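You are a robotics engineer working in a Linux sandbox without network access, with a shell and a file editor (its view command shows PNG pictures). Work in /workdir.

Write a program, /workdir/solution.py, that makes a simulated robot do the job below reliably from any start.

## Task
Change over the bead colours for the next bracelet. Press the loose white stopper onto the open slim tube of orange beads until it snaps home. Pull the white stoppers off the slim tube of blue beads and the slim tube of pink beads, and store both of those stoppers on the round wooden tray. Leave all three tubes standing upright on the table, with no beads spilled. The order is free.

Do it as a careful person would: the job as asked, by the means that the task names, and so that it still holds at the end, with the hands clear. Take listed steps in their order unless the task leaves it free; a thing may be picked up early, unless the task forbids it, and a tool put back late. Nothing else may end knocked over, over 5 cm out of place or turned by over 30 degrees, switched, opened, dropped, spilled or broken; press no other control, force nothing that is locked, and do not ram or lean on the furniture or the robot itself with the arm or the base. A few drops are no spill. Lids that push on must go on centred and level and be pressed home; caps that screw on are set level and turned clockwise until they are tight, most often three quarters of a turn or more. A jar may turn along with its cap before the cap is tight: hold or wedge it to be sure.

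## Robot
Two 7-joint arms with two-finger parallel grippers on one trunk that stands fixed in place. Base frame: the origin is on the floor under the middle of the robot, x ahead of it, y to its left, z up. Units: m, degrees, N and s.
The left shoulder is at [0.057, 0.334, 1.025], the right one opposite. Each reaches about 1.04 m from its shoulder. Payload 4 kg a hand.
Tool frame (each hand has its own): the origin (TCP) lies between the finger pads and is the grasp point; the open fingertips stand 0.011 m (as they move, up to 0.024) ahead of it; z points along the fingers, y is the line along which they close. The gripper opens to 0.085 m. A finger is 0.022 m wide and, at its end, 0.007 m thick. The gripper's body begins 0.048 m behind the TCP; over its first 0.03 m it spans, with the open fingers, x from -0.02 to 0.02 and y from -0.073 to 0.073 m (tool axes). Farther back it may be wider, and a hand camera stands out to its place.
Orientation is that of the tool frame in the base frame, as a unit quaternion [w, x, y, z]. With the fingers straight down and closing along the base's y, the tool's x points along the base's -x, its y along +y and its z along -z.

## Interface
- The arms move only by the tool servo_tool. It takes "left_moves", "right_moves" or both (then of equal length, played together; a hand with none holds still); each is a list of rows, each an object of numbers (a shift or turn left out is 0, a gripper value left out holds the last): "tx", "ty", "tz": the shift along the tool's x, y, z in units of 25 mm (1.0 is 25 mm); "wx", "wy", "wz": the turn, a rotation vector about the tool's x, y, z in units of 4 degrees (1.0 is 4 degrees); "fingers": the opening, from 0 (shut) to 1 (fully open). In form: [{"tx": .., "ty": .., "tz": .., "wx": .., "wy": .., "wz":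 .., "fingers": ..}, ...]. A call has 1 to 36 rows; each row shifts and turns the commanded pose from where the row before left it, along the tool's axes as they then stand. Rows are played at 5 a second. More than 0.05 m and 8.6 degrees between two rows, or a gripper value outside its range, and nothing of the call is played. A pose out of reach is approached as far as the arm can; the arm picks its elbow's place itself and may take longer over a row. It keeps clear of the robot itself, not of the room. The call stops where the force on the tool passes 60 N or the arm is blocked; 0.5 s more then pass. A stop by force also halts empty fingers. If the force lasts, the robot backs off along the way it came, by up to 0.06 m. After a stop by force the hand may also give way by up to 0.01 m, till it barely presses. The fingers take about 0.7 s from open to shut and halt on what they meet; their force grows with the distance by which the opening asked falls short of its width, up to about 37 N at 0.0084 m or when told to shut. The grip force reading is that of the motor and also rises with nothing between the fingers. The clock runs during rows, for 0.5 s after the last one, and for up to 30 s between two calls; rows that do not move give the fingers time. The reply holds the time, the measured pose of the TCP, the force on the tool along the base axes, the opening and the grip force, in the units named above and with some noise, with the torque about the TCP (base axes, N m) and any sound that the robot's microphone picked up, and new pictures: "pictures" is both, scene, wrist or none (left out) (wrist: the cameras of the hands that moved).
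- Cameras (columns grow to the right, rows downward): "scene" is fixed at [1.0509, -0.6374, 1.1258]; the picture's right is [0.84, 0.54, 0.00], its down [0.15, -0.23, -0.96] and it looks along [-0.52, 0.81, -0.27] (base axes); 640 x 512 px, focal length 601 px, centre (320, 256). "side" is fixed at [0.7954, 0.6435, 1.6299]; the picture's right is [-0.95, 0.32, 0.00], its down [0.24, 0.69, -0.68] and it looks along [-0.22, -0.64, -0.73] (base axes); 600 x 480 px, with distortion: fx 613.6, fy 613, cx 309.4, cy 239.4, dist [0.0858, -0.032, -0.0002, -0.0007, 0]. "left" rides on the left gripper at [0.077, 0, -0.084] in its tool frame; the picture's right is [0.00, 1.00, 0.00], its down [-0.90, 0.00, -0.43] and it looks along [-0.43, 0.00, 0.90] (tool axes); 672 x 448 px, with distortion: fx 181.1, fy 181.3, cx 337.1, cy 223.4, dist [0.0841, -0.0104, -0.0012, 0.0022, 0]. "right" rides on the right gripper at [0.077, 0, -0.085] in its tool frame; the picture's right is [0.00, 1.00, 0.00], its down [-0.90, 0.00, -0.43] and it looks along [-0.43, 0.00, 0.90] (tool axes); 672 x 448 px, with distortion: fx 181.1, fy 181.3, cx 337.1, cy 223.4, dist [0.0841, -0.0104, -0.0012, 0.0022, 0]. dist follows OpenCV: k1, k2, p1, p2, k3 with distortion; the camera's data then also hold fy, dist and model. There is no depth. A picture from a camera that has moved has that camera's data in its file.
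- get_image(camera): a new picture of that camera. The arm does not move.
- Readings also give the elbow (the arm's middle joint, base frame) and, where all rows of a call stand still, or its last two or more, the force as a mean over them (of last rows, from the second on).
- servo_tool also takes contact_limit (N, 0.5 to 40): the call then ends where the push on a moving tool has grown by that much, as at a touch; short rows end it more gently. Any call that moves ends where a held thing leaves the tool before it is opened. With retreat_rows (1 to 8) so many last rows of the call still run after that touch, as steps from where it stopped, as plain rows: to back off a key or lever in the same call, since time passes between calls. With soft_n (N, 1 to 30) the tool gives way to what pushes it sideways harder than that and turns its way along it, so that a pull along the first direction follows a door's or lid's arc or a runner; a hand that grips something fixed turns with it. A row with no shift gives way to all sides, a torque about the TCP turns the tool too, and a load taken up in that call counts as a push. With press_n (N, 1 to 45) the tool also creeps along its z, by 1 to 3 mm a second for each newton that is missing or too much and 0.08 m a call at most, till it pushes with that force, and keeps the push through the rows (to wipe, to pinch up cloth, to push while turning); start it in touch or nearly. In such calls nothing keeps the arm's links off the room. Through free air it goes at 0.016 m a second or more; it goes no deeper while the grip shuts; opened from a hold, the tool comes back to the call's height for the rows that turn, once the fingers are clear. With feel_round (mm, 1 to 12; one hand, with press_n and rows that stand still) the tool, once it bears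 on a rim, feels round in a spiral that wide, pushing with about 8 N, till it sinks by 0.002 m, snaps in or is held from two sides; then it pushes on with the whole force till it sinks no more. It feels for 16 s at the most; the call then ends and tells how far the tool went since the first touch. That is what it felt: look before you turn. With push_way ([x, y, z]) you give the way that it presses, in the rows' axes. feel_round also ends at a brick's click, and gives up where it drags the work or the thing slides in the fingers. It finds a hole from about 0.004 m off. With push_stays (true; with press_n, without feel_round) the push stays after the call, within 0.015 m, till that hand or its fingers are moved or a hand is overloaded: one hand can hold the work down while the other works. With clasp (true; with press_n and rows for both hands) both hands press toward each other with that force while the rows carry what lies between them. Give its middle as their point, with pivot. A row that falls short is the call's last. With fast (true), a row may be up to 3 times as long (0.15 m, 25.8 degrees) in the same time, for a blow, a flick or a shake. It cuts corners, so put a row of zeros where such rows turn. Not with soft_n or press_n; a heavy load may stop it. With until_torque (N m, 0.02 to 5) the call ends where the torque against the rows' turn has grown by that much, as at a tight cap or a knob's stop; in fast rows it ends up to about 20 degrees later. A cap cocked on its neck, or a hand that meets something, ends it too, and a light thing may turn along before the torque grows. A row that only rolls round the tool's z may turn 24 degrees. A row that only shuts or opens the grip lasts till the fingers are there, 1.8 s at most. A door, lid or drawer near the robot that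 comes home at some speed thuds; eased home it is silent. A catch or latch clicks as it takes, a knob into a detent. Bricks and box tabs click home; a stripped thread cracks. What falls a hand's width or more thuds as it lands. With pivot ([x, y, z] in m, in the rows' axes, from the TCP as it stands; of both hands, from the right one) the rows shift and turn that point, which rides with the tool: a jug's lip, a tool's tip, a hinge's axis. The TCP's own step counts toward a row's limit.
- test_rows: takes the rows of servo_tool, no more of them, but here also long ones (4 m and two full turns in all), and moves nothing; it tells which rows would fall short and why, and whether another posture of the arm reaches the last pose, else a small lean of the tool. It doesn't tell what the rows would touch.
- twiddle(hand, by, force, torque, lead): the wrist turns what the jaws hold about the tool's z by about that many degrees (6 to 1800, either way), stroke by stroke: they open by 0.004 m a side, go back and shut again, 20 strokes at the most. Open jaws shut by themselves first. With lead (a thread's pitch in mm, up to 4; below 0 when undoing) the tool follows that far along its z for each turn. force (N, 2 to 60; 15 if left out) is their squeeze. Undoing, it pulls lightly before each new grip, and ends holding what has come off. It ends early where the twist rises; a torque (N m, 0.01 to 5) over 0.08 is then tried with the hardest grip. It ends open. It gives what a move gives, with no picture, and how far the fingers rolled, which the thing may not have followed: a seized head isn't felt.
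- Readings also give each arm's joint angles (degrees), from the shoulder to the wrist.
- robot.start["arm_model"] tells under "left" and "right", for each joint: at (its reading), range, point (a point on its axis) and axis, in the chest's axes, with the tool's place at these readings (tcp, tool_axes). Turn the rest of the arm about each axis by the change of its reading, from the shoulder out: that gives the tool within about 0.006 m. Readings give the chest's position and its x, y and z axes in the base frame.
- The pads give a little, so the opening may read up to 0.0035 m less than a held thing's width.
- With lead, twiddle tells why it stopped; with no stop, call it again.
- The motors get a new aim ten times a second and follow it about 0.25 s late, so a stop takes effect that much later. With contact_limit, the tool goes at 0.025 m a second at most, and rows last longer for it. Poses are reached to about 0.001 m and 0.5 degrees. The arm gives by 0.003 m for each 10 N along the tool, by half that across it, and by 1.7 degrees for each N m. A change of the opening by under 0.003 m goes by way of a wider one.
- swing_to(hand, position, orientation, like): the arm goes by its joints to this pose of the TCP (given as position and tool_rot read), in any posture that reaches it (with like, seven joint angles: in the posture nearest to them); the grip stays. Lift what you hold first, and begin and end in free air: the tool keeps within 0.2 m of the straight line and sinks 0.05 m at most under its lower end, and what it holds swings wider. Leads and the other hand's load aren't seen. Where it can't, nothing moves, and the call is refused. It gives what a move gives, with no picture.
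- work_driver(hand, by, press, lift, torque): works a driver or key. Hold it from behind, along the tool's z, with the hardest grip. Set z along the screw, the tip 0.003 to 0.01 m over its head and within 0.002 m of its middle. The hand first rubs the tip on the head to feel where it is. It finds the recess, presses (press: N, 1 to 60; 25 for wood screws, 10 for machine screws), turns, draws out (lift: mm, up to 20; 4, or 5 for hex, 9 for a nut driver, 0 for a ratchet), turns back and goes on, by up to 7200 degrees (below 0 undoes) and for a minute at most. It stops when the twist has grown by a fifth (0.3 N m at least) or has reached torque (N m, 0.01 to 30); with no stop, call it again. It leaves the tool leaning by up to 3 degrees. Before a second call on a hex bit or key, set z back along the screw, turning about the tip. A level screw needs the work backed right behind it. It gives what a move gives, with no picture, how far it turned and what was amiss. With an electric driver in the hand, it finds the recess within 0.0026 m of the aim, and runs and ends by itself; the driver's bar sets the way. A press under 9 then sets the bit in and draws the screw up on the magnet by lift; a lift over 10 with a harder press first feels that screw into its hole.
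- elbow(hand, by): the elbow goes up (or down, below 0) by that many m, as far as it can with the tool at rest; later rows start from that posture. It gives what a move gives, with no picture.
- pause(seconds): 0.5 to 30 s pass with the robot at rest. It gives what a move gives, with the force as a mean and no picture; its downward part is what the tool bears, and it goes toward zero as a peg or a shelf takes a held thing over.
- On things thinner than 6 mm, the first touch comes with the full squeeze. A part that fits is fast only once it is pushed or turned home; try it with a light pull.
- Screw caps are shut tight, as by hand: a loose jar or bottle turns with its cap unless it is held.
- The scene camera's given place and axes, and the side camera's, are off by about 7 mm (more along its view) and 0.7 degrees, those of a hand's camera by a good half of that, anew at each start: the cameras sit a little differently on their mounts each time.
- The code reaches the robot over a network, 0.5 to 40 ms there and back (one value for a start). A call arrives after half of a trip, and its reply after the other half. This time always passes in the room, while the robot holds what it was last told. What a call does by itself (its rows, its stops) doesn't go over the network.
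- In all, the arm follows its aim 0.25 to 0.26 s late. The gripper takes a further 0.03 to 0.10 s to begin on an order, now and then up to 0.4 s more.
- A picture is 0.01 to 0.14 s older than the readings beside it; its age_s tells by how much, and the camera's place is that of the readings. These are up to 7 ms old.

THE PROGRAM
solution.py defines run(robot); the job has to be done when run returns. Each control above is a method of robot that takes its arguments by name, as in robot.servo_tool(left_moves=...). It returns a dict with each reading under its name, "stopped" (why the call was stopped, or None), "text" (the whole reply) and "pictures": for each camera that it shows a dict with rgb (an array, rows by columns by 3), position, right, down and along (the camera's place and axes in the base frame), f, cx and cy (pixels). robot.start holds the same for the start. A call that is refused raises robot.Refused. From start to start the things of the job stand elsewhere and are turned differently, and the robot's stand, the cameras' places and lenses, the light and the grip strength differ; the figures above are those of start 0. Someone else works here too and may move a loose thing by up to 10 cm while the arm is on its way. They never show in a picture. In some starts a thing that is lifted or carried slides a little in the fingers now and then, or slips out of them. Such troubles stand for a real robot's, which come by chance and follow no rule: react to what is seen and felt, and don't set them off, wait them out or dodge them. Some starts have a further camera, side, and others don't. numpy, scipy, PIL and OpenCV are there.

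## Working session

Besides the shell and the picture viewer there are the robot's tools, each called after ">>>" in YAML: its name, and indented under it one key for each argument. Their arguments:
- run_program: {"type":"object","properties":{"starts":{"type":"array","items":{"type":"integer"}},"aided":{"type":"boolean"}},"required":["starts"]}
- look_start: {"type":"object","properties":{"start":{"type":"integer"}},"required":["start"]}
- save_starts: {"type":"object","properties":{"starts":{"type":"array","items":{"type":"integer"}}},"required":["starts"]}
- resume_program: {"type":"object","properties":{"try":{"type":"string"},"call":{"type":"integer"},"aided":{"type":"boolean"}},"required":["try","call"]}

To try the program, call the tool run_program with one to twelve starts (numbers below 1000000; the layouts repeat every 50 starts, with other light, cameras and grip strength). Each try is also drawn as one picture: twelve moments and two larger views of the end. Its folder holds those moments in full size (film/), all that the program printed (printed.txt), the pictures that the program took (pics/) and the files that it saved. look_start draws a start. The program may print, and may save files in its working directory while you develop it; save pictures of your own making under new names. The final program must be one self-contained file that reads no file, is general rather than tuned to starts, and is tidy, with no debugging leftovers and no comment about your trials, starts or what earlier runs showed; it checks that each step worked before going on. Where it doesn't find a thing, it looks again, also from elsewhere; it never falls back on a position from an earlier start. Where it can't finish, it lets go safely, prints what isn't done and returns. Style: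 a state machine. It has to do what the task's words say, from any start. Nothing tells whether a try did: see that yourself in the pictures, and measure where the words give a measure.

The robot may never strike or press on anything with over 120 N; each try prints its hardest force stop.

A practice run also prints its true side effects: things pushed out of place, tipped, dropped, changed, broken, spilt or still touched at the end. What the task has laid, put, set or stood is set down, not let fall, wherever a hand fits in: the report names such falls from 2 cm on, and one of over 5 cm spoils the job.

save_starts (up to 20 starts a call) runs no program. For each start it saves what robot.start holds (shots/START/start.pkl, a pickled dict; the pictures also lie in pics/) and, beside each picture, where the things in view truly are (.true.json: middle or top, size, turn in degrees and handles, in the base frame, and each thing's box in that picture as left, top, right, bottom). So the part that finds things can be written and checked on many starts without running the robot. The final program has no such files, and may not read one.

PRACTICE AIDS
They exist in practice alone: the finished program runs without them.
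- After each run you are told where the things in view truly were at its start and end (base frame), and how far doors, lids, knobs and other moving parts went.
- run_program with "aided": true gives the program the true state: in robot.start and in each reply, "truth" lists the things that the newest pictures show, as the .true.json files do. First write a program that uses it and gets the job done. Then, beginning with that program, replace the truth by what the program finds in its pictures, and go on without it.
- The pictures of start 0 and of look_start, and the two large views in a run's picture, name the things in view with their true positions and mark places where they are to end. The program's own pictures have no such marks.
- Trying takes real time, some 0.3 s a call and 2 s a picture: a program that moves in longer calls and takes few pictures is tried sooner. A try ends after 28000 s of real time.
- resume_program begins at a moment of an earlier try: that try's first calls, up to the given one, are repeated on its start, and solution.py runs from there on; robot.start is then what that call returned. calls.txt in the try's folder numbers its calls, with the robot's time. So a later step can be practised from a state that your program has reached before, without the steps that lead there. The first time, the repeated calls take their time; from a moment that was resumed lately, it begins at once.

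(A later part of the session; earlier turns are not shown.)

```bash
cd /workdir/dev; ls; cat mk.sh; cat p1_geometry.py p2_plan.py
```

```text
a_head.py
a_machine.py
base.py
d_tail.py
e1.py
e2.py
e3.py
e4.py
env.py
final.py
geo.py
layouts.json
logs.py
m1.png
m1_job.py
m2.png
mk.sh
mk_aided.sh
mont.py
old
p1_geometry.py
p2_plan.py
p3_rig.py
show.py
study.py
summ.py
t_bias.py
t_cal.py
t_cap.py
t_col.py
t_find.py
t_fit.py
t_fit2.py
t_hard.py
t_hover.py
t_plan.py
t_route.py
t_see.py
t_spread.py
t_tmp.py
t_tray.py
t_tube.py
v1_view.py
v2_tubes.py
v3_stopper.py
v4_tray.py
cd /workdir/dev; cat p1_geometry.py p2_plan.py p3_rig.py v1_view.py v2_tubes.py v3_stopper.py v4_tray.py m1_job.py > final.py
if [ "$1" = final ]; then cp final.py ../solution.py; else cat final.py d_tail.py $1 > ../solution.py; fi
python -m pyflakes final.py 2>/dev/null; python -c "import ast;ast.parse(open('/workdir/solution.py').read())"; wc -l final.py; awk 'length>120{print FILENAME": "FNR" too long"}' final.py
"""Change over the bead colours: stopper the orange tube, open the blue and the pink one.

The right hand holds a tube low down while the left presses or pulls its stopper.
Everything is found in the pictures of the two hand cameras. The state machine is the class Job.

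A pose is (x, y, z, heading, lean): the TCP's place, the compass direction of the
fingers and their angle from straight down, with the hand camera on the upper side.
A lane is the way in to a pose: hovering above everything, just short of it, and there.
"""
import copy
import itertools
import math
from collections import namedtuple
from enum import Enum, auto
from functools import lru_cache

import cv2
import numpy as np
from numpy.lib.stride_tricks import sliding_window_view
from scipy import ndimage
from scipy.optimize import minimize
from scipy.spatial import cKDTree
from scipy.spatial.transform import Rotation

# ------------------------------------------------------------------ sizes (m, degrees, N)

TABLE = 0.760
TUBE_R, TUBE_H = 0.0095, 0.080
HEAD_R, HEAD_H, PLUG_R, PLUG_H = 0.010, 0.009, 0.0055, 0.005
TRAY_R, TRAY_RIM, TRAY_FLOOR = 0.070, 0.012, 0.004
MOUTH = TABLE + TUBE_H
COLOURS = ("orange", "blue", "pink")

HANDS = UPPER, HOLDER = "left", "right"
OTHER = {"left": "right", "right": "left"}
SIDE = {"left": 1.0, "right": -1.0}
SHOULDER = {hand: np.array([0.058, 0.334 * SIDE[hand], 1.025]) for hand in HANDS}
WRIST_BACK, ARM_SPAN = 0.3095, 0.727
FULL_OPENING, HOLD_OPENING, PINCH_OPENING, RELEASE_OPENING = 0.085, 0.046, 0.038, 0.029
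LEAST_WIDTH = 0.011  # fingers that shut further hold no stopper
HOVER_Z = 0.94
UP = np.array([0.0, 0.0, 1.0])


# ------------------------------------------------------------------ poses and paths

def unit(heading):
    """Level unit vector of a heading."""
    a = np.radians(heading)
    return np.stack([np.cos(a), np.sin(a), np.zeros_like(a)], -1)


def wrapped(angle):
    return (angle + 180) % 360 - 180


def at_height(xy, z):
    return np.concatenate([xy, np.full((*xy.shape[:-1], 1), z)], -1)


def grid_round(centre, reach, step):
    """The points of a square grid that lie within reach of a centre."""
    line = np.arange(-reach, reach + step / 2, step)
    offsets = np.stack(np.meshgrid(line, line), -1).reshape(-1, 2)
    return centre + offsets[np.linalg.norm(offsets, axis=1) <= reach]


def axes(pose):
    """Tool axes (as columns) of one pose or of an array of poses."""
    ahead, lean = unit(pose[..., 3]), np.radians(pose[..., 4])[..., None]
    x = ahead * np.cos(lean) + UP * np.sin(lean)
    z = ahead * np.sin(lean) - UP * np.cos(lean)
    return np.stack([x, np.cross(z, x), z], -1)


def shifted(pose, by):
    return pose + np.append(by, [0.0, 0.0])


def pose_with(tool_point, place, heading, lean):
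    """The pose that puts a point of the tool frame at a place."""
    pose = np.array([*place, heading, lean], float)
    return shifted(pose, -axes(pose) @ tool_point)


def hold_pose(xy, heading, lean):
    """The pads round the lower half of a tube."""
    return pose_with([0.0, 0.0, 0.013], [*xy, TABLE + 0.037], heading, lean)


def pinch_pose(xy, z, heading, lean):
    """The pads on either side of a stopper, with their lowest corners at height z."""
    pose = pose_with([-0.006, 0.0, 0.0185], [*xy, z], heading, lean)
    pose[2] = z + 0.024 * math.cos(math.radians(lean)) + 0.011 * abs(math.sin(math.radians(lean)))
    return pose


def lane(pose, back, up=0.0, farther=0.0):
    near = shifted(pose, up * UP - back * axes(pose)[:, 2])
    hover = shifted(near, (HOVER_Z - near[2]) * UP - farther * unit(pose[3]))
    return np.array([hover, near, pose])


def hold_lane(xy, heading, lean):
    return lane(hold_pose(xy, heading, lean), back=0.04, farther=0.05)


def pinch_lane(xy, z, heading, lean):
    return lane(pinch_pose(xy, z, heading, lean), back=0.0, up=0.025)


def steps(way, stride, turn=7.0):
    """The poses along a way, after its first, at most a stride and a turn apart."""
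    poses = []
    for a, b in zip(way[:-1], way[1:]):
        count = max(np.linalg.norm(b[:3] - a[:3]) / stride, np.linalg.norm(b[3:] - a[3:]) / turn, 1)
        poses.extend(np.linspace(a, b, math.ceil(count) + 1)[1:])
    return np.array(poses)


def padded(poses, before, total):
    """The same poses, standing still before and after, so many in all."""
    return poses[np.clip(np.arange(total) - before, 0, len(poses) - 1)]


# ------------------------------------------------------------------ the shape of hand and arm

def fingertip(opening):
    """How far the fingertips stand ahead of the TCP."""
    return math.sqrt(0.0575 ** 2 - (opening / 2 - 0.0057) ** 2) - 0.033


def hand_boxes(opening):
    """Low and high corners, in the tool frame, of the boxes that make up a hand."""
    half, tip = opening / 2, fingertip(opening)
    boxes = np.array([  # x from, x to, half width, z from, z to
        (-0.017, 0.017, max(0.066, half + 0.031), -0.095, tip - 0.040),  # linkage
        (-0.011, 0.011, half + 0.0075, tip - 0.0375, tip),               # pads
        (-0.008, 0.008, half + 0.014, tip - 0.045, tip - 0.005),         # fingers
        (-0.053, -0.030, 0.020, -0.120, -0.070),                         # plug box
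        (0.060, 0.097, 0.014, -0.112, -0.076),                           # camera
        (0.035, 0.070, 0.007, -0.125, -0.095),                           # its bracket
        (0.030, 0.077, 0.047, -0.162, -0.128)])                          # sensor bar
    return boxes[:, [0, 2, 3]] * [1, -1, 1], boxes[:, [1, 2, 4]]


def wrist_of(poses):
    return poses[..., :3] - WRIST_BACK * axes(poses)[..., 2]


def spare_reach(hand, poses):
    """How much farther out (or in) the arm could bring its wrist."""
    span = np.linalg.norm(wrist_of(poses) - SHOULDER[hand], axis=-1)
    return np.minimum(ARM_SPAN - span, span - 0.25)


def rod_distance(points, a, b):
    along = (b - a)[..., None, :]
    offset = points - a[..., None, :]
    share = np.clip((offset * along).sum(-1) / (along ** 2).sum(-1), 0, 1)
    return np.linalg.norm(offset - share[..., None] * along, axis=-1)


def distance_to_arm(hand, poses, opening, points):
    """Distance of each point from the hand and forearm, for each pose."""
    turn = axes(poses)
    local = (points - poses[:, None, :3]) @ turn
    low, high = hand_boxes(opening)
    out = np.maximum(low - local[:, :, None], local[:, :, None] - high)
    knuckle = np.array([opening / 2 + 0.030, fingertip(opening) - 0.046])
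    normal = np.array([knuckle[1] + 0.064, 0.066 - knuckle[0]])
    slope = (np.abs(local[..., 1]) - knuckle[0]) * normal[0] + (local[..., 2] - knuckle[1]) * normal[1]
    out[:, :, 0, 1] = np.maximum(out[:, :, 0, 1], slope / np.linalg.norm(normal))
    boxes = np.linalg.norm(np.maximum(out, 0), axis=-1) + np.minimum(out.max(-1), 0)
    wrist = wrist_of(poses)
    body = rod_distance(points, poses[:, :3] - 0.125 * turn[..., 2], wrist) - 0.039
    forearm = rod_distance(points, wrist, SHOULDER[hand][None]) - 0.050
    return np.minimum(boxes.min(-1), np.minimum(body, forearm))


def clearance(hand, poses, opening, balls):
    """For each pose, the least gap to a set of balls (x, y, z, radius)."""
    if not len(balls):
        return np.ones(len(poses))
    return (distance_to_arm(hand, poses, opening, balls[None, :, :3]) - balls[:, 3]).min(-1)


def gap_between_arms(poses):
    """The least gap between the two arms while they pass through their poses together."""
    low, high = hand_boxes(HOLD_OPENING)
    shares = np.array(list(itertools.product((0, 1), (0, 0.5, 1), (0, 1))))
    corners = (low[1:, None] + shares * (high - low)[1:, None]).reshape(-1, 3)
    linkage = [(0, side * y, z) for side in (-1, 1) for y, z in ((0.042, -0.03), (0.056, -0.065))]
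    body = [(0, 0, -z) for z in np.linspace(0.125, WRIST_BACK, 6)]
    local = np.vstack([corners, linkage, body])
    radii = np.concatenate([np.zeros(len(corners)), [0.014] * len(linkage), [0.043] * len(body)])
    gaps = []
    for hand in HANDS:
        points = poses[hand][:, None, :3] + local @ axes(poses[hand]).transpose(0, 2, 1)
        gaps.append((distance_to_arm(OTHER[hand], poses[OTHER[hand]], HOLD_OPENING, points) - radii).min())
    return min(gaps)


# ------------------------------------------------------------------ what stands on the table

def ring(centre, radius, z, ball, count):
    """Balls round a level circle."""
    places = np.append(centre, z) + radius * unit(np.linspace(0, 360, count, endpoint=False))
    return np.column_stack([places, np.full(count, ball)])


def stopper_ball(xy, floor=TABLE):
    return np.array([[*xy, floor + 0.006, 0.011]])


class Scene:
    """Where the things were last seen, and at which poses a hand has had no luck."""

    def __init__(self):
        self.tubes = {}
        self.loose = self.tray = self.vase = None
        self.on_tray = np.zeros((0, 2))  # covered cells of the tray's floor
        self.covered = None              # tree of the cells that are not bare table
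        self.edge = None                 # x of the table's near edge
        self.failed = {hand: [] for hand in HANDS}

    def with_tube(self, colour, xy):
        scene = copy.copy(self)
        scene.tubes = {**self.tubes, colour: xy}
        return scene

    def obstacles(self, *but):
        """Balls that cover the tubes, the loose stopper and the vase with its needles."""
        balls = [np.zeros((0, 4))]
        for colour, xy in self.tubes.items():
            if colour not in but:
                balls.append([[*xy, TABLE + height, 0.011] for height in np.linspace(0.01, 0.081, 6)])
        if self.loose is not None and "loose" not in but:
            balls.append(stopper_ball(self.loose))
        if self.vase is not None:
            body = ((0.022, 0.019), (0.046, 0.012), (0.060, 0.012), (0.074, 0.016))
            balls.append([[*self.vase, TABLE + height, radius] for height, radius in body])
            for height in (0.090, 0.108, 0.126):
                balls.append(ring(self.vase, (height - 0.04) / 3, TABLE + height, 0.006, 10))
        return np.vstack(balls)

    def rim(self):
        """Balls that cover the tray's rim."""
        if self.tray is None:
            return np.zeros((0, 4))
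        return ring(self.tray, TRAY_R - 0.0025, TABLE + TRAY_RIM - 0.003, 0.003, 60)

    def free_round(self, places, *but):
        """How far the table is bare round each place."""
        return np.minimum(self.covered.query(places)[0], gap_on_plan(places, self.obstacles(*but)))

    def margins(self, hand, lanes, opening, balls):
        """The least gap along each lane; -1 where part of it is out of reach or it has failed before."""
        lanes = np.reshape(lanes, (-1, 3, 5))
        down = np.linspace(lanes[:, 0], lanes[:, 1], 7, axis=1)
        inward = np.linspace(lanes[:, 1], lanes[:, 2], 4, axis=1)[:, 1:]
        poses = np.concatenate([down, inward], axis=1)
        reach = spare_reach(hand, poses).min(1)
        for pose in self.failed[hand]:
            reach[(np.abs(lanes[:, 2] - pose) < [0.02, 0.02, 0.02, 12, 20]).all(1)] = -1
        margins = np.full(len(lanes), -1.0)
        for chunk in np.array_split(np.flatnonzero(reach > 0), 1 + len(lanes) // 50):
            if len(chunk):
                gaps = clearance(hand, poses[chunk].reshape(-1, 5), opening, balls).reshape(len(chunk), -1)
                margins[chunk] = np.minimum(gaps.min(1), ENOUGH + 0.003 + reach[chunk])
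        return margins


def gap_on_plan(places, balls):
    """For each place, the least gap to a set of balls as seen from above."""
    return (np.linalg.norm(places[:, None] - balls[:, :2], axis=-1) - balls[:, 3]).min(1, initial=1.0)


# ------------------------------------------------------------------ choosing the ways in

SCANT, ENOUGH, AMPLE = 0.006, 0.011, 0.028  # room round a hand
HOLD_LEANS, PINCH_LEANS = (62.0, 66.0, 70.0), (55.0, 45.0)
HEAD_GRIP, LOW_GRIP = PLUG_H + 0.0012, 0.002  # pad corners over the floor: clear of the plug, or as low as may be

Stance = namedtuple("Stance", "hold pinch")              # (heading, lean) of the holding and of the upper hand
Grasp = namedtuple("Grasp", "hand heading pick put z")   # with the leans for picking up and for putting down
Shift = namedtuple("Shift", "colour hand hold goal")


def headings(hand, step=10.0):
    """Headings that suit an arm: from a little outward to well inward."""
    return -SIDE[hand] * np.arange(-40.0, 101.0, step)


def stance_lanes(stance, xy):
    return {UPPER: pinch_lane(xy, MOUTH, *stance.pinch), HOLDER: hold_lane(xy, *stance.hold)}


@lru_cache(maxsize=None)
def stance_gap(spread, hold_lean, pinch_lean):
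    """The least gap between the two hands at a tube, with that angle between their headings."""
    lanes = stance_lanes(Stance((spread / 2, hold_lean), (-spread / 2, pinch_lean)), (0.6, 0.0))
    upper = steps(lanes[UPPER], 0.02)
    return gap_between_arms({UPPER: upper, HOLDER: padded(lanes[HOLDER][2:], 0, len(upper))})


def best_stance(scene, colour, leans=PINCH_LEANS):
    """The stance with the most room round a tube, and that room."""
    xy, balls = scene.tubes[colour], scene.obstacles(colour, "loose" if colour == "orange" else None)
    holds = list(itertools.product(headings(HOLDER), HOLD_LEANS))
    pinches = list(itertools.product(headings(UPPER), leans))
    hold_rooms = scene.margins(HOLDER, [hold_lane(xy, *hold) for hold in holds], HOLD_OPENING, balls)
    pinch_rooms = scene.margins(UPPER, [pinch_lane(xy, MOUTH, *pinch) for pinch in pinches], PINCH_OPENING, balls)
    best, best_room, best_score = None, -1.0, -1.0
    for (hold, hold_room), (pinch, pinch_room) in itertools.product(zip(holds, hold_rooms), zip(pinches, pinch_rooms)):
        spread = hold[0] - pinch[0]
        if min(hold_room, pinch_room) > 0 and 100 <= spread <= 170:
            gap = stance_gap(spread, hold[1], pinch[1])
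            room = min(hold_room, pinch_room, gap + 0.003, 4 * gap - 0.02)
            strain = abs(spread - 130) + max(abs(hold[0]), abs(pinch[0]))
            score = min(room, 0.020) + 0.1 * (min(hold_room, 0.05) + min(pinch_room, 0.05)) - 0.00003 * strain
            if score > best_score:
                best, best_room, best_score = Stance(hold, pinch), room, score
    return best, best_room


def plain_grasps(hands, leans, height):
    return [Grasp(hand, heading, lean, lean, TABLE + height)
            for hand in hands for heading in headings(hand) for lean in leans]


def turning_grasps(tilt, bearing, lean_pairs):
    """Grasps that raise a fallen stopper's top by a change of lean."""
    grasps = []
    for hand, (high, low) in itertools.product(HANDS, lean_pairs):
        for toward_top, leans in ((180.0, (high, low)), (0.0, (low, high))):
            options = headings(hand) if tilt == 180 else wrapped(bearing + toward_top + np.array([0, -10, 10]))
            grasps += [Grasp(hand, heading, *leans, TABLE + LOW_GRIP)
                       for heading in options if -40 <= -SIDE[hand] * heading <= 100]
    return grasps


def grasp_lanes(grasp, xy):
    """The lane to a stopper at the larger of a grasp's leans, and on from just above it to the smaller."""
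    low, high = (pinch_lane(xy, grasp.z, grasp.heading, lean) for lean in sorted([grasp.pick, grasp.put]))
    return high, np.array([high[1], *low[1:]])


def best_grasp(scene, xy, grasps, bearing=None):
    """The grasp with the most room round a stopper, in line with a fallen one's bearing if it can, and that room."""
    balls = np.vstack([scene.obstacles("loose"), scene.rim()])
    best, best_room, best_score = None, -1.0, -2.0
    for hand in HANDS:
        own = [grasp for grasp in grasps if grasp.hand == hand]
        rooms = scene.margins(hand, [grasp_lanes(grasp, xy) for grasp in own], PINCH_OPENING, balls)
        for grasp, room in zip(own, rooms.reshape(-1, 2).min(1)):
            strain = abs(grasp.heading + 50 * SIDE[hand]) + abs(grasp.pick - 55)
            if bearing is not None:
                strain += 400 * abs(math.sin(math.radians(grasp.heading - bearing)))
            score = min(room, AMPLE) + min(room, ENOUGH) - 0.00003 * strain
            if score > best_score:
                best, best_room, best_score = grasp, room, score
    return best, best_room


def best_resting_lane(scene, hand, lean):
    """The lane for laying a stopper on an open part of the table, or None."""
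    middle = np.array([scene.edge + 0.1, 0.03])
    spots = grid_round(middle, 0.3, 0.02)
    free = scene.free_round(spots)
    for spot in spots[np.argsort(0.15 * np.linalg.norm(spots - middle, axis=1) - np.minimum(free, 0.09))[:30]]:
        grasp, room = best_grasp(scene, spot, plain_grasps([hand], [lean], LOW_GRIP))
        if room >= ENOUGH and scene.free_round(spot[None])[0] > 0.03:
            return grasp_lanes(grasp, spot)[0]
    return None


def best_tray_lane(scene, more_to_come):
    """The lane to a free spot of the tray, or None. With another stopper to come, it leaves that one room."""
    low = np.column_stack([at_height(scene.on_tray, TABLE + 0.013), np.full(len(scene.on_tray), 0.004)])
    low, tall = np.vstack([low, scene.rim()]), scene.obstacles()
    spots = grid_round(scene.tray, 0.048, 0.006)
    free = gap_on_plan(spots, np.vstack([low, tall[tall[:, 2] < TABLE + 0.03]])) - HEAD_R
    lanes, rooms, balls = [], [], []
    for spot, around in zip(spots[free > 0.002], free[free > 0.002]):
        poses = np.array([pinch_pose(spot, TABLE + TRAY_FLOOR + LOW_GRIP, *option)
                          for option in itertools.product(headings(UPPER, 7.0), (45.0, 52.0, 59.0))])
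        poses = poses[spare_reach(UPPER, poses) > 0]
        if not len(poses):
            continue
        room = np.minimum(clearance(UPPER, poses, RELEASE_OPENING, tall),
                          2 * clearance(UPPER, poses, RELEASE_OPENING, low) + 0.006)
        order = np.argsort(-room)[:6]
        options = [lane(pose, back, 0.025) for pose in poses[order] for back in (0.0, 0.05)]
        room = np.minimum(np.repeat(room[order], 2), scene.margins(UPPER, options, RELEASE_OPENING, tall))
        lanes.append(options[room.argmax()])
        rooms.append(min(room.max(), around + 0.006))
        balls.append(stopper_ball(spot, TABLE + TRAY_FLOOR)[0])
    lanes, rooms, balls = np.array(lanes), np.array(rooms), np.array(balls)
    if rooms.max(initial=0.0) < 0.004:
        return None
    if not more_to_come:
        return lanes[rooms.argmax()]
    past = distance_to_arm(UPPER, lanes[:, 2], RELEASE_OPENING, balls[None, :, :3]) - balls[:, 3]
    apart = np.linalg.norm(balls[:, None, :2] - balls[:, :2], axis=-1) - 2 * HEAD_R
    second = np.minimum(np.minimum(2 * past + 0.006, apart), rooms[:, None]).max(0)
    return lanes[(np.minimum(rooms, second) + 0.1 * (rooms + second)).argmax()]


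def best_shift(scene, room_in):
    """The shortest shift of one tube that gives enough room, by a measure of the scene; or None."""
    for distance in (0.025, 0.045, 0.075, 0.11):
        best, best_room = None, ENOUGH + 0.002
        for colour, way in itertools.product(scene.tubes, unit(np.arange(0.0, 360.0, 30.0))[:, :2]):
            path = scene.tubes[colour] + np.linspace(0, distance, 5)[:, None] * way
            free = scene.free_round(path, colour)
            if free[1:].min() < min(free[0], 0.022) or free[-1] < 0.028:
                continue
            gained = room_in(scene.with_tube(colour, path[-1]))
            for hand in HANDS if gained > best_room else ():
                holds = list(itertools.product(headings(hand), HOLD_LEANS[::2]))
                lanes = [hold_lane(xy, *hold) for hold in holds for xy in path]
                rooms = scene.margins(hand, lanes, HOLD_OPENING, scene.obstacles(colour)).reshape(-1, 5).min(1)
                if min(rooms.max(), gained) > best_room:
                    strain = np.abs(np.array(holds)[:, 0] + 40 * SIDE[hand])
                    hold = holds[(np.minimum(rooms, AMPLE) - 0.00003 * strain).argmax()]
                    best, best_room = Shift(colour, hand, hold, path[-1]), min(rooms.max(), gained)
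        if best:
            return best
    return None
```

```bash
cd /workdir/dev; cat p3_rig.py; cat t_route.py
```

```text
# ------------------------------------------------------------------ driving the arms

class Setback(Exception):
    """A step did not go as planned."""


def mirrored(*pose):
    """A pose for the left hand, and its mirror image for the right."""
    return {hand: np.array(pose) * [1, SIDE[hand], 1, SIDE[hand], 1] for hand in HANDS}


OUTLOOKS = [mirrored(0.47, 0.24, 0.97, -42.0, 48.0), mirrored(0.56, 0.32, 0.99, -20.0, 45.0),
            mirrored(0.52, 0.40, 0.98, -62.0, 48.0), mirrored(0.68, 0.17, 0.98, -35.0, 40.0)]
ASIDE = mirrored(0.46, 0.45, 0.99, -30.0, 42.0)
POSTURE = [-30.0, 35.0, -40.0, 110.0, 0.0, 0.0, 0.0]
FAST, STEADY, SLOW, GENTLE, CREEP = 0.040, 0.022, 0.008, 0.004, 0.0015  # strides of one row
ROW_KEYS = ("tx", "ty", "tz", "wx", "wy", "wz")
MOST_ROWS = 36


class Rig:
    """The two arms, with the pose that each was last told to take."""

    def __init__(self, robot):
        self.robot = robot
        self.reading = dict(robot.start)
        self.sounds = ""
        self.aim, self.pose = {}, {}
        for hand in HANDS:
            self.adopt(hand)

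    def note(self, reply):
        """Keep a call's readings and what was heard; the reason is returned if it was cut short."""
        self.reading.update(reply)
        self.sounds += " ".join(line for line in reply["text"].splitlines() if line.startswith("heard"))
        return reply["stopped"]

    def measured(self, hand):
        w, x, y, z = self.reading[f"{hand}_tool_rot"]
        return np.array(self.reading[f"{hand}_position"]), Rotation.from_quat([x, y, z, w]).as_matrix()

    def width(self, hand):
        return self.reading[f"{hand}_width"]

    def adopt(self, hand):
        """Go on from where the hand really is."""
        position, turn = self.aim[hand] = self.measured(hand)
        heading = math.degrees(math.atan2(turn[0, 1], -turn[1, 1]))
        lean = math.degrees(math.atan2(turn[2, 0], -turn[2, 2]))
        self.pose[hand] = np.array([*position, heading, lean])

    def settle(self, hand, pose):
        self.pose[hand], self.aim[hand] = pose, (pose[:3], axes(pose))

    def rows(self, hand, poses):
        position, turn = self.aim[hand]
        rows = []
        for pose in poses:
            shift = turn.T @ (pose[:3] - position) / 0.025
            spin = np.degrees(Rotation.from_matrix(turn.T @ axes(pose)).as_rotvec()) / 4
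            rows.append(dict(zip(ROW_KEYS, map(float, [*shift, *spin]))))
            position, turn = pose[:3], axes(pose)
        return rows

    def play(self, paths, openings=None, **options):
        """Play the hands' poses together; the reason is returned if that was cut short."""
        total = max(map(len, paths.values()))
        for first in range(0, total, MOST_ROWS):
            parts = {hand: padded(poses, 0, total)[first:first + MOST_ROWS] for hand, poses in paths.items()}
            moves = {f"{hand}_moves": self.rows(hand, part) for hand, part in parts.items()}
            for hand, opening in (openings or {}).items():
                moves[f"{hand}_moves"][0]["fingers"] = opening / FULL_OPENING
            stopped = self.note(self.robot.servo_tool(**moves, **options))
            for hand, part in parts.items():
                self.settle(hand, part[-1])
                if stopped or "press_n" in options:
                    self.adopt(hand)
            if stopped:
                return stopped
        return None

    def follow(self, paths, openings=None):
        """Play the hands' poses and make sure that they got there."""
        for tolerance in (0.003, 0.003, 0.008):
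            stopped = self.play(paths, openings)
            if stopped:
                raise Setback(stopped)
            goals = {hand: poses[-1] for hand, poses in paths.items()
                     if np.linalg.norm(self.measured(hand)[0] - poses[-1, :3]) > tolerance}
            if not goals:
                return
            for hand in goals:
                self.adopt(hand)
            paths, openings = {hand: steps([self.pose[hand], goal], SLOW) for hand, goal in goals.items()}, None
        raise Setback("an arm fell short")

    def move(self, ways, stride):
        """Take each hand through its poses in straight lines."""
        self.follow({hand: steps([self.pose[hand], *way], stride) for hand, way in ways.items()})

    def feel_toward(self, hand, pose, stride, limit):
        """Go to a pose, but stop at a touch; the reason is returned if it stopped."""
        return self.play({hand: steps([self.pose[hand], pose], stride)}, contact_limit=limit)

    def push_down(self, hand, force, **options):
        pose = self.pose[hand]
        self.play({hand: np.array([pose] * 6)}, press_n=force, push_way=(axes(pose).T @ -UP).tolist(), **options)

    def grip(self, hand, *openings):
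        """Set the fingers to one opening after another; the last width is returned."""
        rows = [{"fingers": opening / FULL_OPENING} for opening in openings]
        if self.note(self.robot.servo_tool(**{f"{hand}_moves": rows})):
            self.adopt(hand)
        return self.width(hand)

    def swing(self, hand, pose):
        """Bring an arm to a pose by its joints, into the working posture if it can."""
        x, y, z, w = map(float, Rotation.from_matrix(axes(pose)).as_quat())
        goal = {"hand": hand, "position": pose[:3].tolist(), "orientation": [w, x, y, z]}
        for posture in ({"like": POSTURE}, {}):
            try:
                stopped = self.note(self.robot.swing_to(**goal, **posture))
            except self.robot.Refused:
                continue
            if not stopped:
                self.settle(hand, pose)
                return
            self.adopt(hand)

    def route(self, goals):
        """Paths for both hands to their goals that keep the arms apart, or None."""
        stride = STEADY if min(map(self.width, HANDS)) < 0.023 else FAST
        needed = min(0.025, gap_between_arms({hand: np.array([self.pose[hand], goals[hand]]) for hand in HANDS}) - 0.005)
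        for detour in ([], [HOLDER], [UPPER], HANDS):
            paths = {hand: steps([self.pose[hand], *[ASIDE[hand]] * (hand in detour), goals[hand]], stride)
                     for hand in HANDS}
            if min(spare_reach(hand, paths[hand]).min() for hand in HANDS) < -0.01:
                continue
            for wait, late in itertools.product((0, 4, 8, 16, 32), HANDS):
                total = max(len(paths[late]) + wait, len(paths[OTHER[late]]))
                timed = {hand: padded(np.vstack([self.pose[hand], paths[hand]]), wait * (hand == late), total + 1)[1:]
                         for hand in HANDS}
                if gap_between_arms(timed) > needed:
                    return timed
        return None

    def out_of_reach(self, paths, ways):
        """The hands that could not take their paths and go through their ways and back with some roll to spare."""
        moves, longest = {}, 2 * max(map(len, ways.values())) - 1
        for hand, way in ways.items():
            kept = np.linspace(0, len(paths[hand]) - 1, 14).round().astype(int)
            poses = np.vstack([paths[hand][kept], padded(np.vstack([way, way[-2::-1]]), 0, longest)])
            moves[f"{hand}_moves"] = self.rows(hand, poses) + [{"wz": 3.0}, {"wz": -6.0}]
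        text = self.robot.test_rows(**moves)["text"]
        return [hand for hand in HANDS if f"{hand} hand would fall short" in text]

    def unwind(self, hand, goal):
        """Swing an arm, high above the table and clear of the other, into a fresh posture over a goal."""
        def lofted(pose):
            inward = SHOULDER[hand][:2] - wrist_of(pose)[:2]
            pull = np.clip(0.07 - spare_reach(hand, pose), 0, 0.07) / np.linalg.norm(inward)
            return shifted(pose, [*(pull * inward), HOVER_Z + 0.08 - pose[2]])

        paths = self.route({hand: lofted(self.pose[hand]), OTHER[hand]: ASIDE[OTHER[hand]]})
        if paths is not None:
            self.play(paths)
            self.swing(hand, lofted(goal))

    def go_over(self, ways, openings=None):
        """Bring hands to the tops of their ways and an idle one aside; those that can't do theirs are returned."""
        ways = {hand: ways.get(hand, ASIDE[hand][None]) for hand in HANDS}
        for may_unwind in (True, False):
            paths = self.route({hand: way[0] for hand, way in ways.items()})
            if paths is None:
                return list(HANDS)
            short = self.out_of_reach(paths, ways)
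            if not short:
                self.follow(paths, openings)
                break
            for hand in short * may_unwind:
                self.unwind(hand, ways[hand][0])
        return short
import json,time
exec(open('/workdir/dev/final.py').read())
np.set_printoptions(precision=3,suppress=True)
L=json.load(open('/workdir/dev/layouts.json'))
print([round(float(spare_reach('left',p['left'])),3) for p in OUTLOOKS+[ASIDE]])
class R(Rig):
    def __init__(s): s.pose=dict(OUTLOOKS[0])
    def width(s,h): return .02
for k,l in L.items():
    sc=Scene(); sc.tray=np.array(l['tray'][:2]); sc.vase=sc.tray+[-.035,-.028]; sc.tubes={c:np.array(l['tubes'][c[0]]) for c in COLOURS}; sc.loose=sc.tray-[.214,.151]
    sc.edge=sc.tray[0]-.36; sc.covered=cKDTree(np.vstack([grid_round(sc.tray,.07,.005),[[sc.edge,y] for y in np.arange(-.7,.7,.005)],[[sc.tray[0]+.06,y] for y in np.arange(-.7,.7,.005)]]))
    r=R(); out=[]; t=time.time()
    def go(g):
        g={h:g.get(h,ASIDE[h]) for h in HANDS}; p=r.route(g)
        if p is None: out.append('NONE%s'%[round(float(spare_reach(h,g[h])),3) for h in g]); r.pose.update(g); return
        out.append(len(p['left'])); r.pose={h:p[h][-1] for h in HANDS}
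    g,room=best_grasp(sc,sc.loose,plain_grasps([UPPER],PINCH_LEANS,HEAD_GRIP))
    if room<.008:
        g,room=best_grasp(sc,sc.loose,plain_grasps(HANDS,(55.,30.,10.,-10.),LOW_GRIP)); out.append('anyhow %s %d %d %d'%(g.hand,g.heading,g.pick,room*1000)); w=best_resting_lane(sc,g.hand,g.pick); out.append(w[2])
    go({g.hand:grasp_lanes(g,sc.loose)[0][0]})
    for c in COLOURS:
        st,rm=best_stance(sc,c)
        if rm<ENOUGH:
            m=best_shift(sc,lambda then:best_stance(then,c)[1]); out.append('%s %d SHIFT %s'%(c,rm*1000,m and (m.colour,m.hand,int(m.hold[0]),m.goal-sc.tubes[m.colour])))
            if m is None: continue
            sc.tubes[m.colour]=m.goal; st,rm=best_stance(sc,c)
        sc.loose=None
        ln=stance_lanes(st,sc.tubes[c]); go({h:ln[h][0] for h in HANDS})
        if c!='orange': go({'left':np.array([*(sc.tray-0.135*unit(-50.0)[:2]),HOVER_Z,-50.,42.])})
    go(OUTLOOKS[0])
    if any(not isinstance(o,int) for o in out): print(k,out,'%.1f'%(time.time()-t))
```

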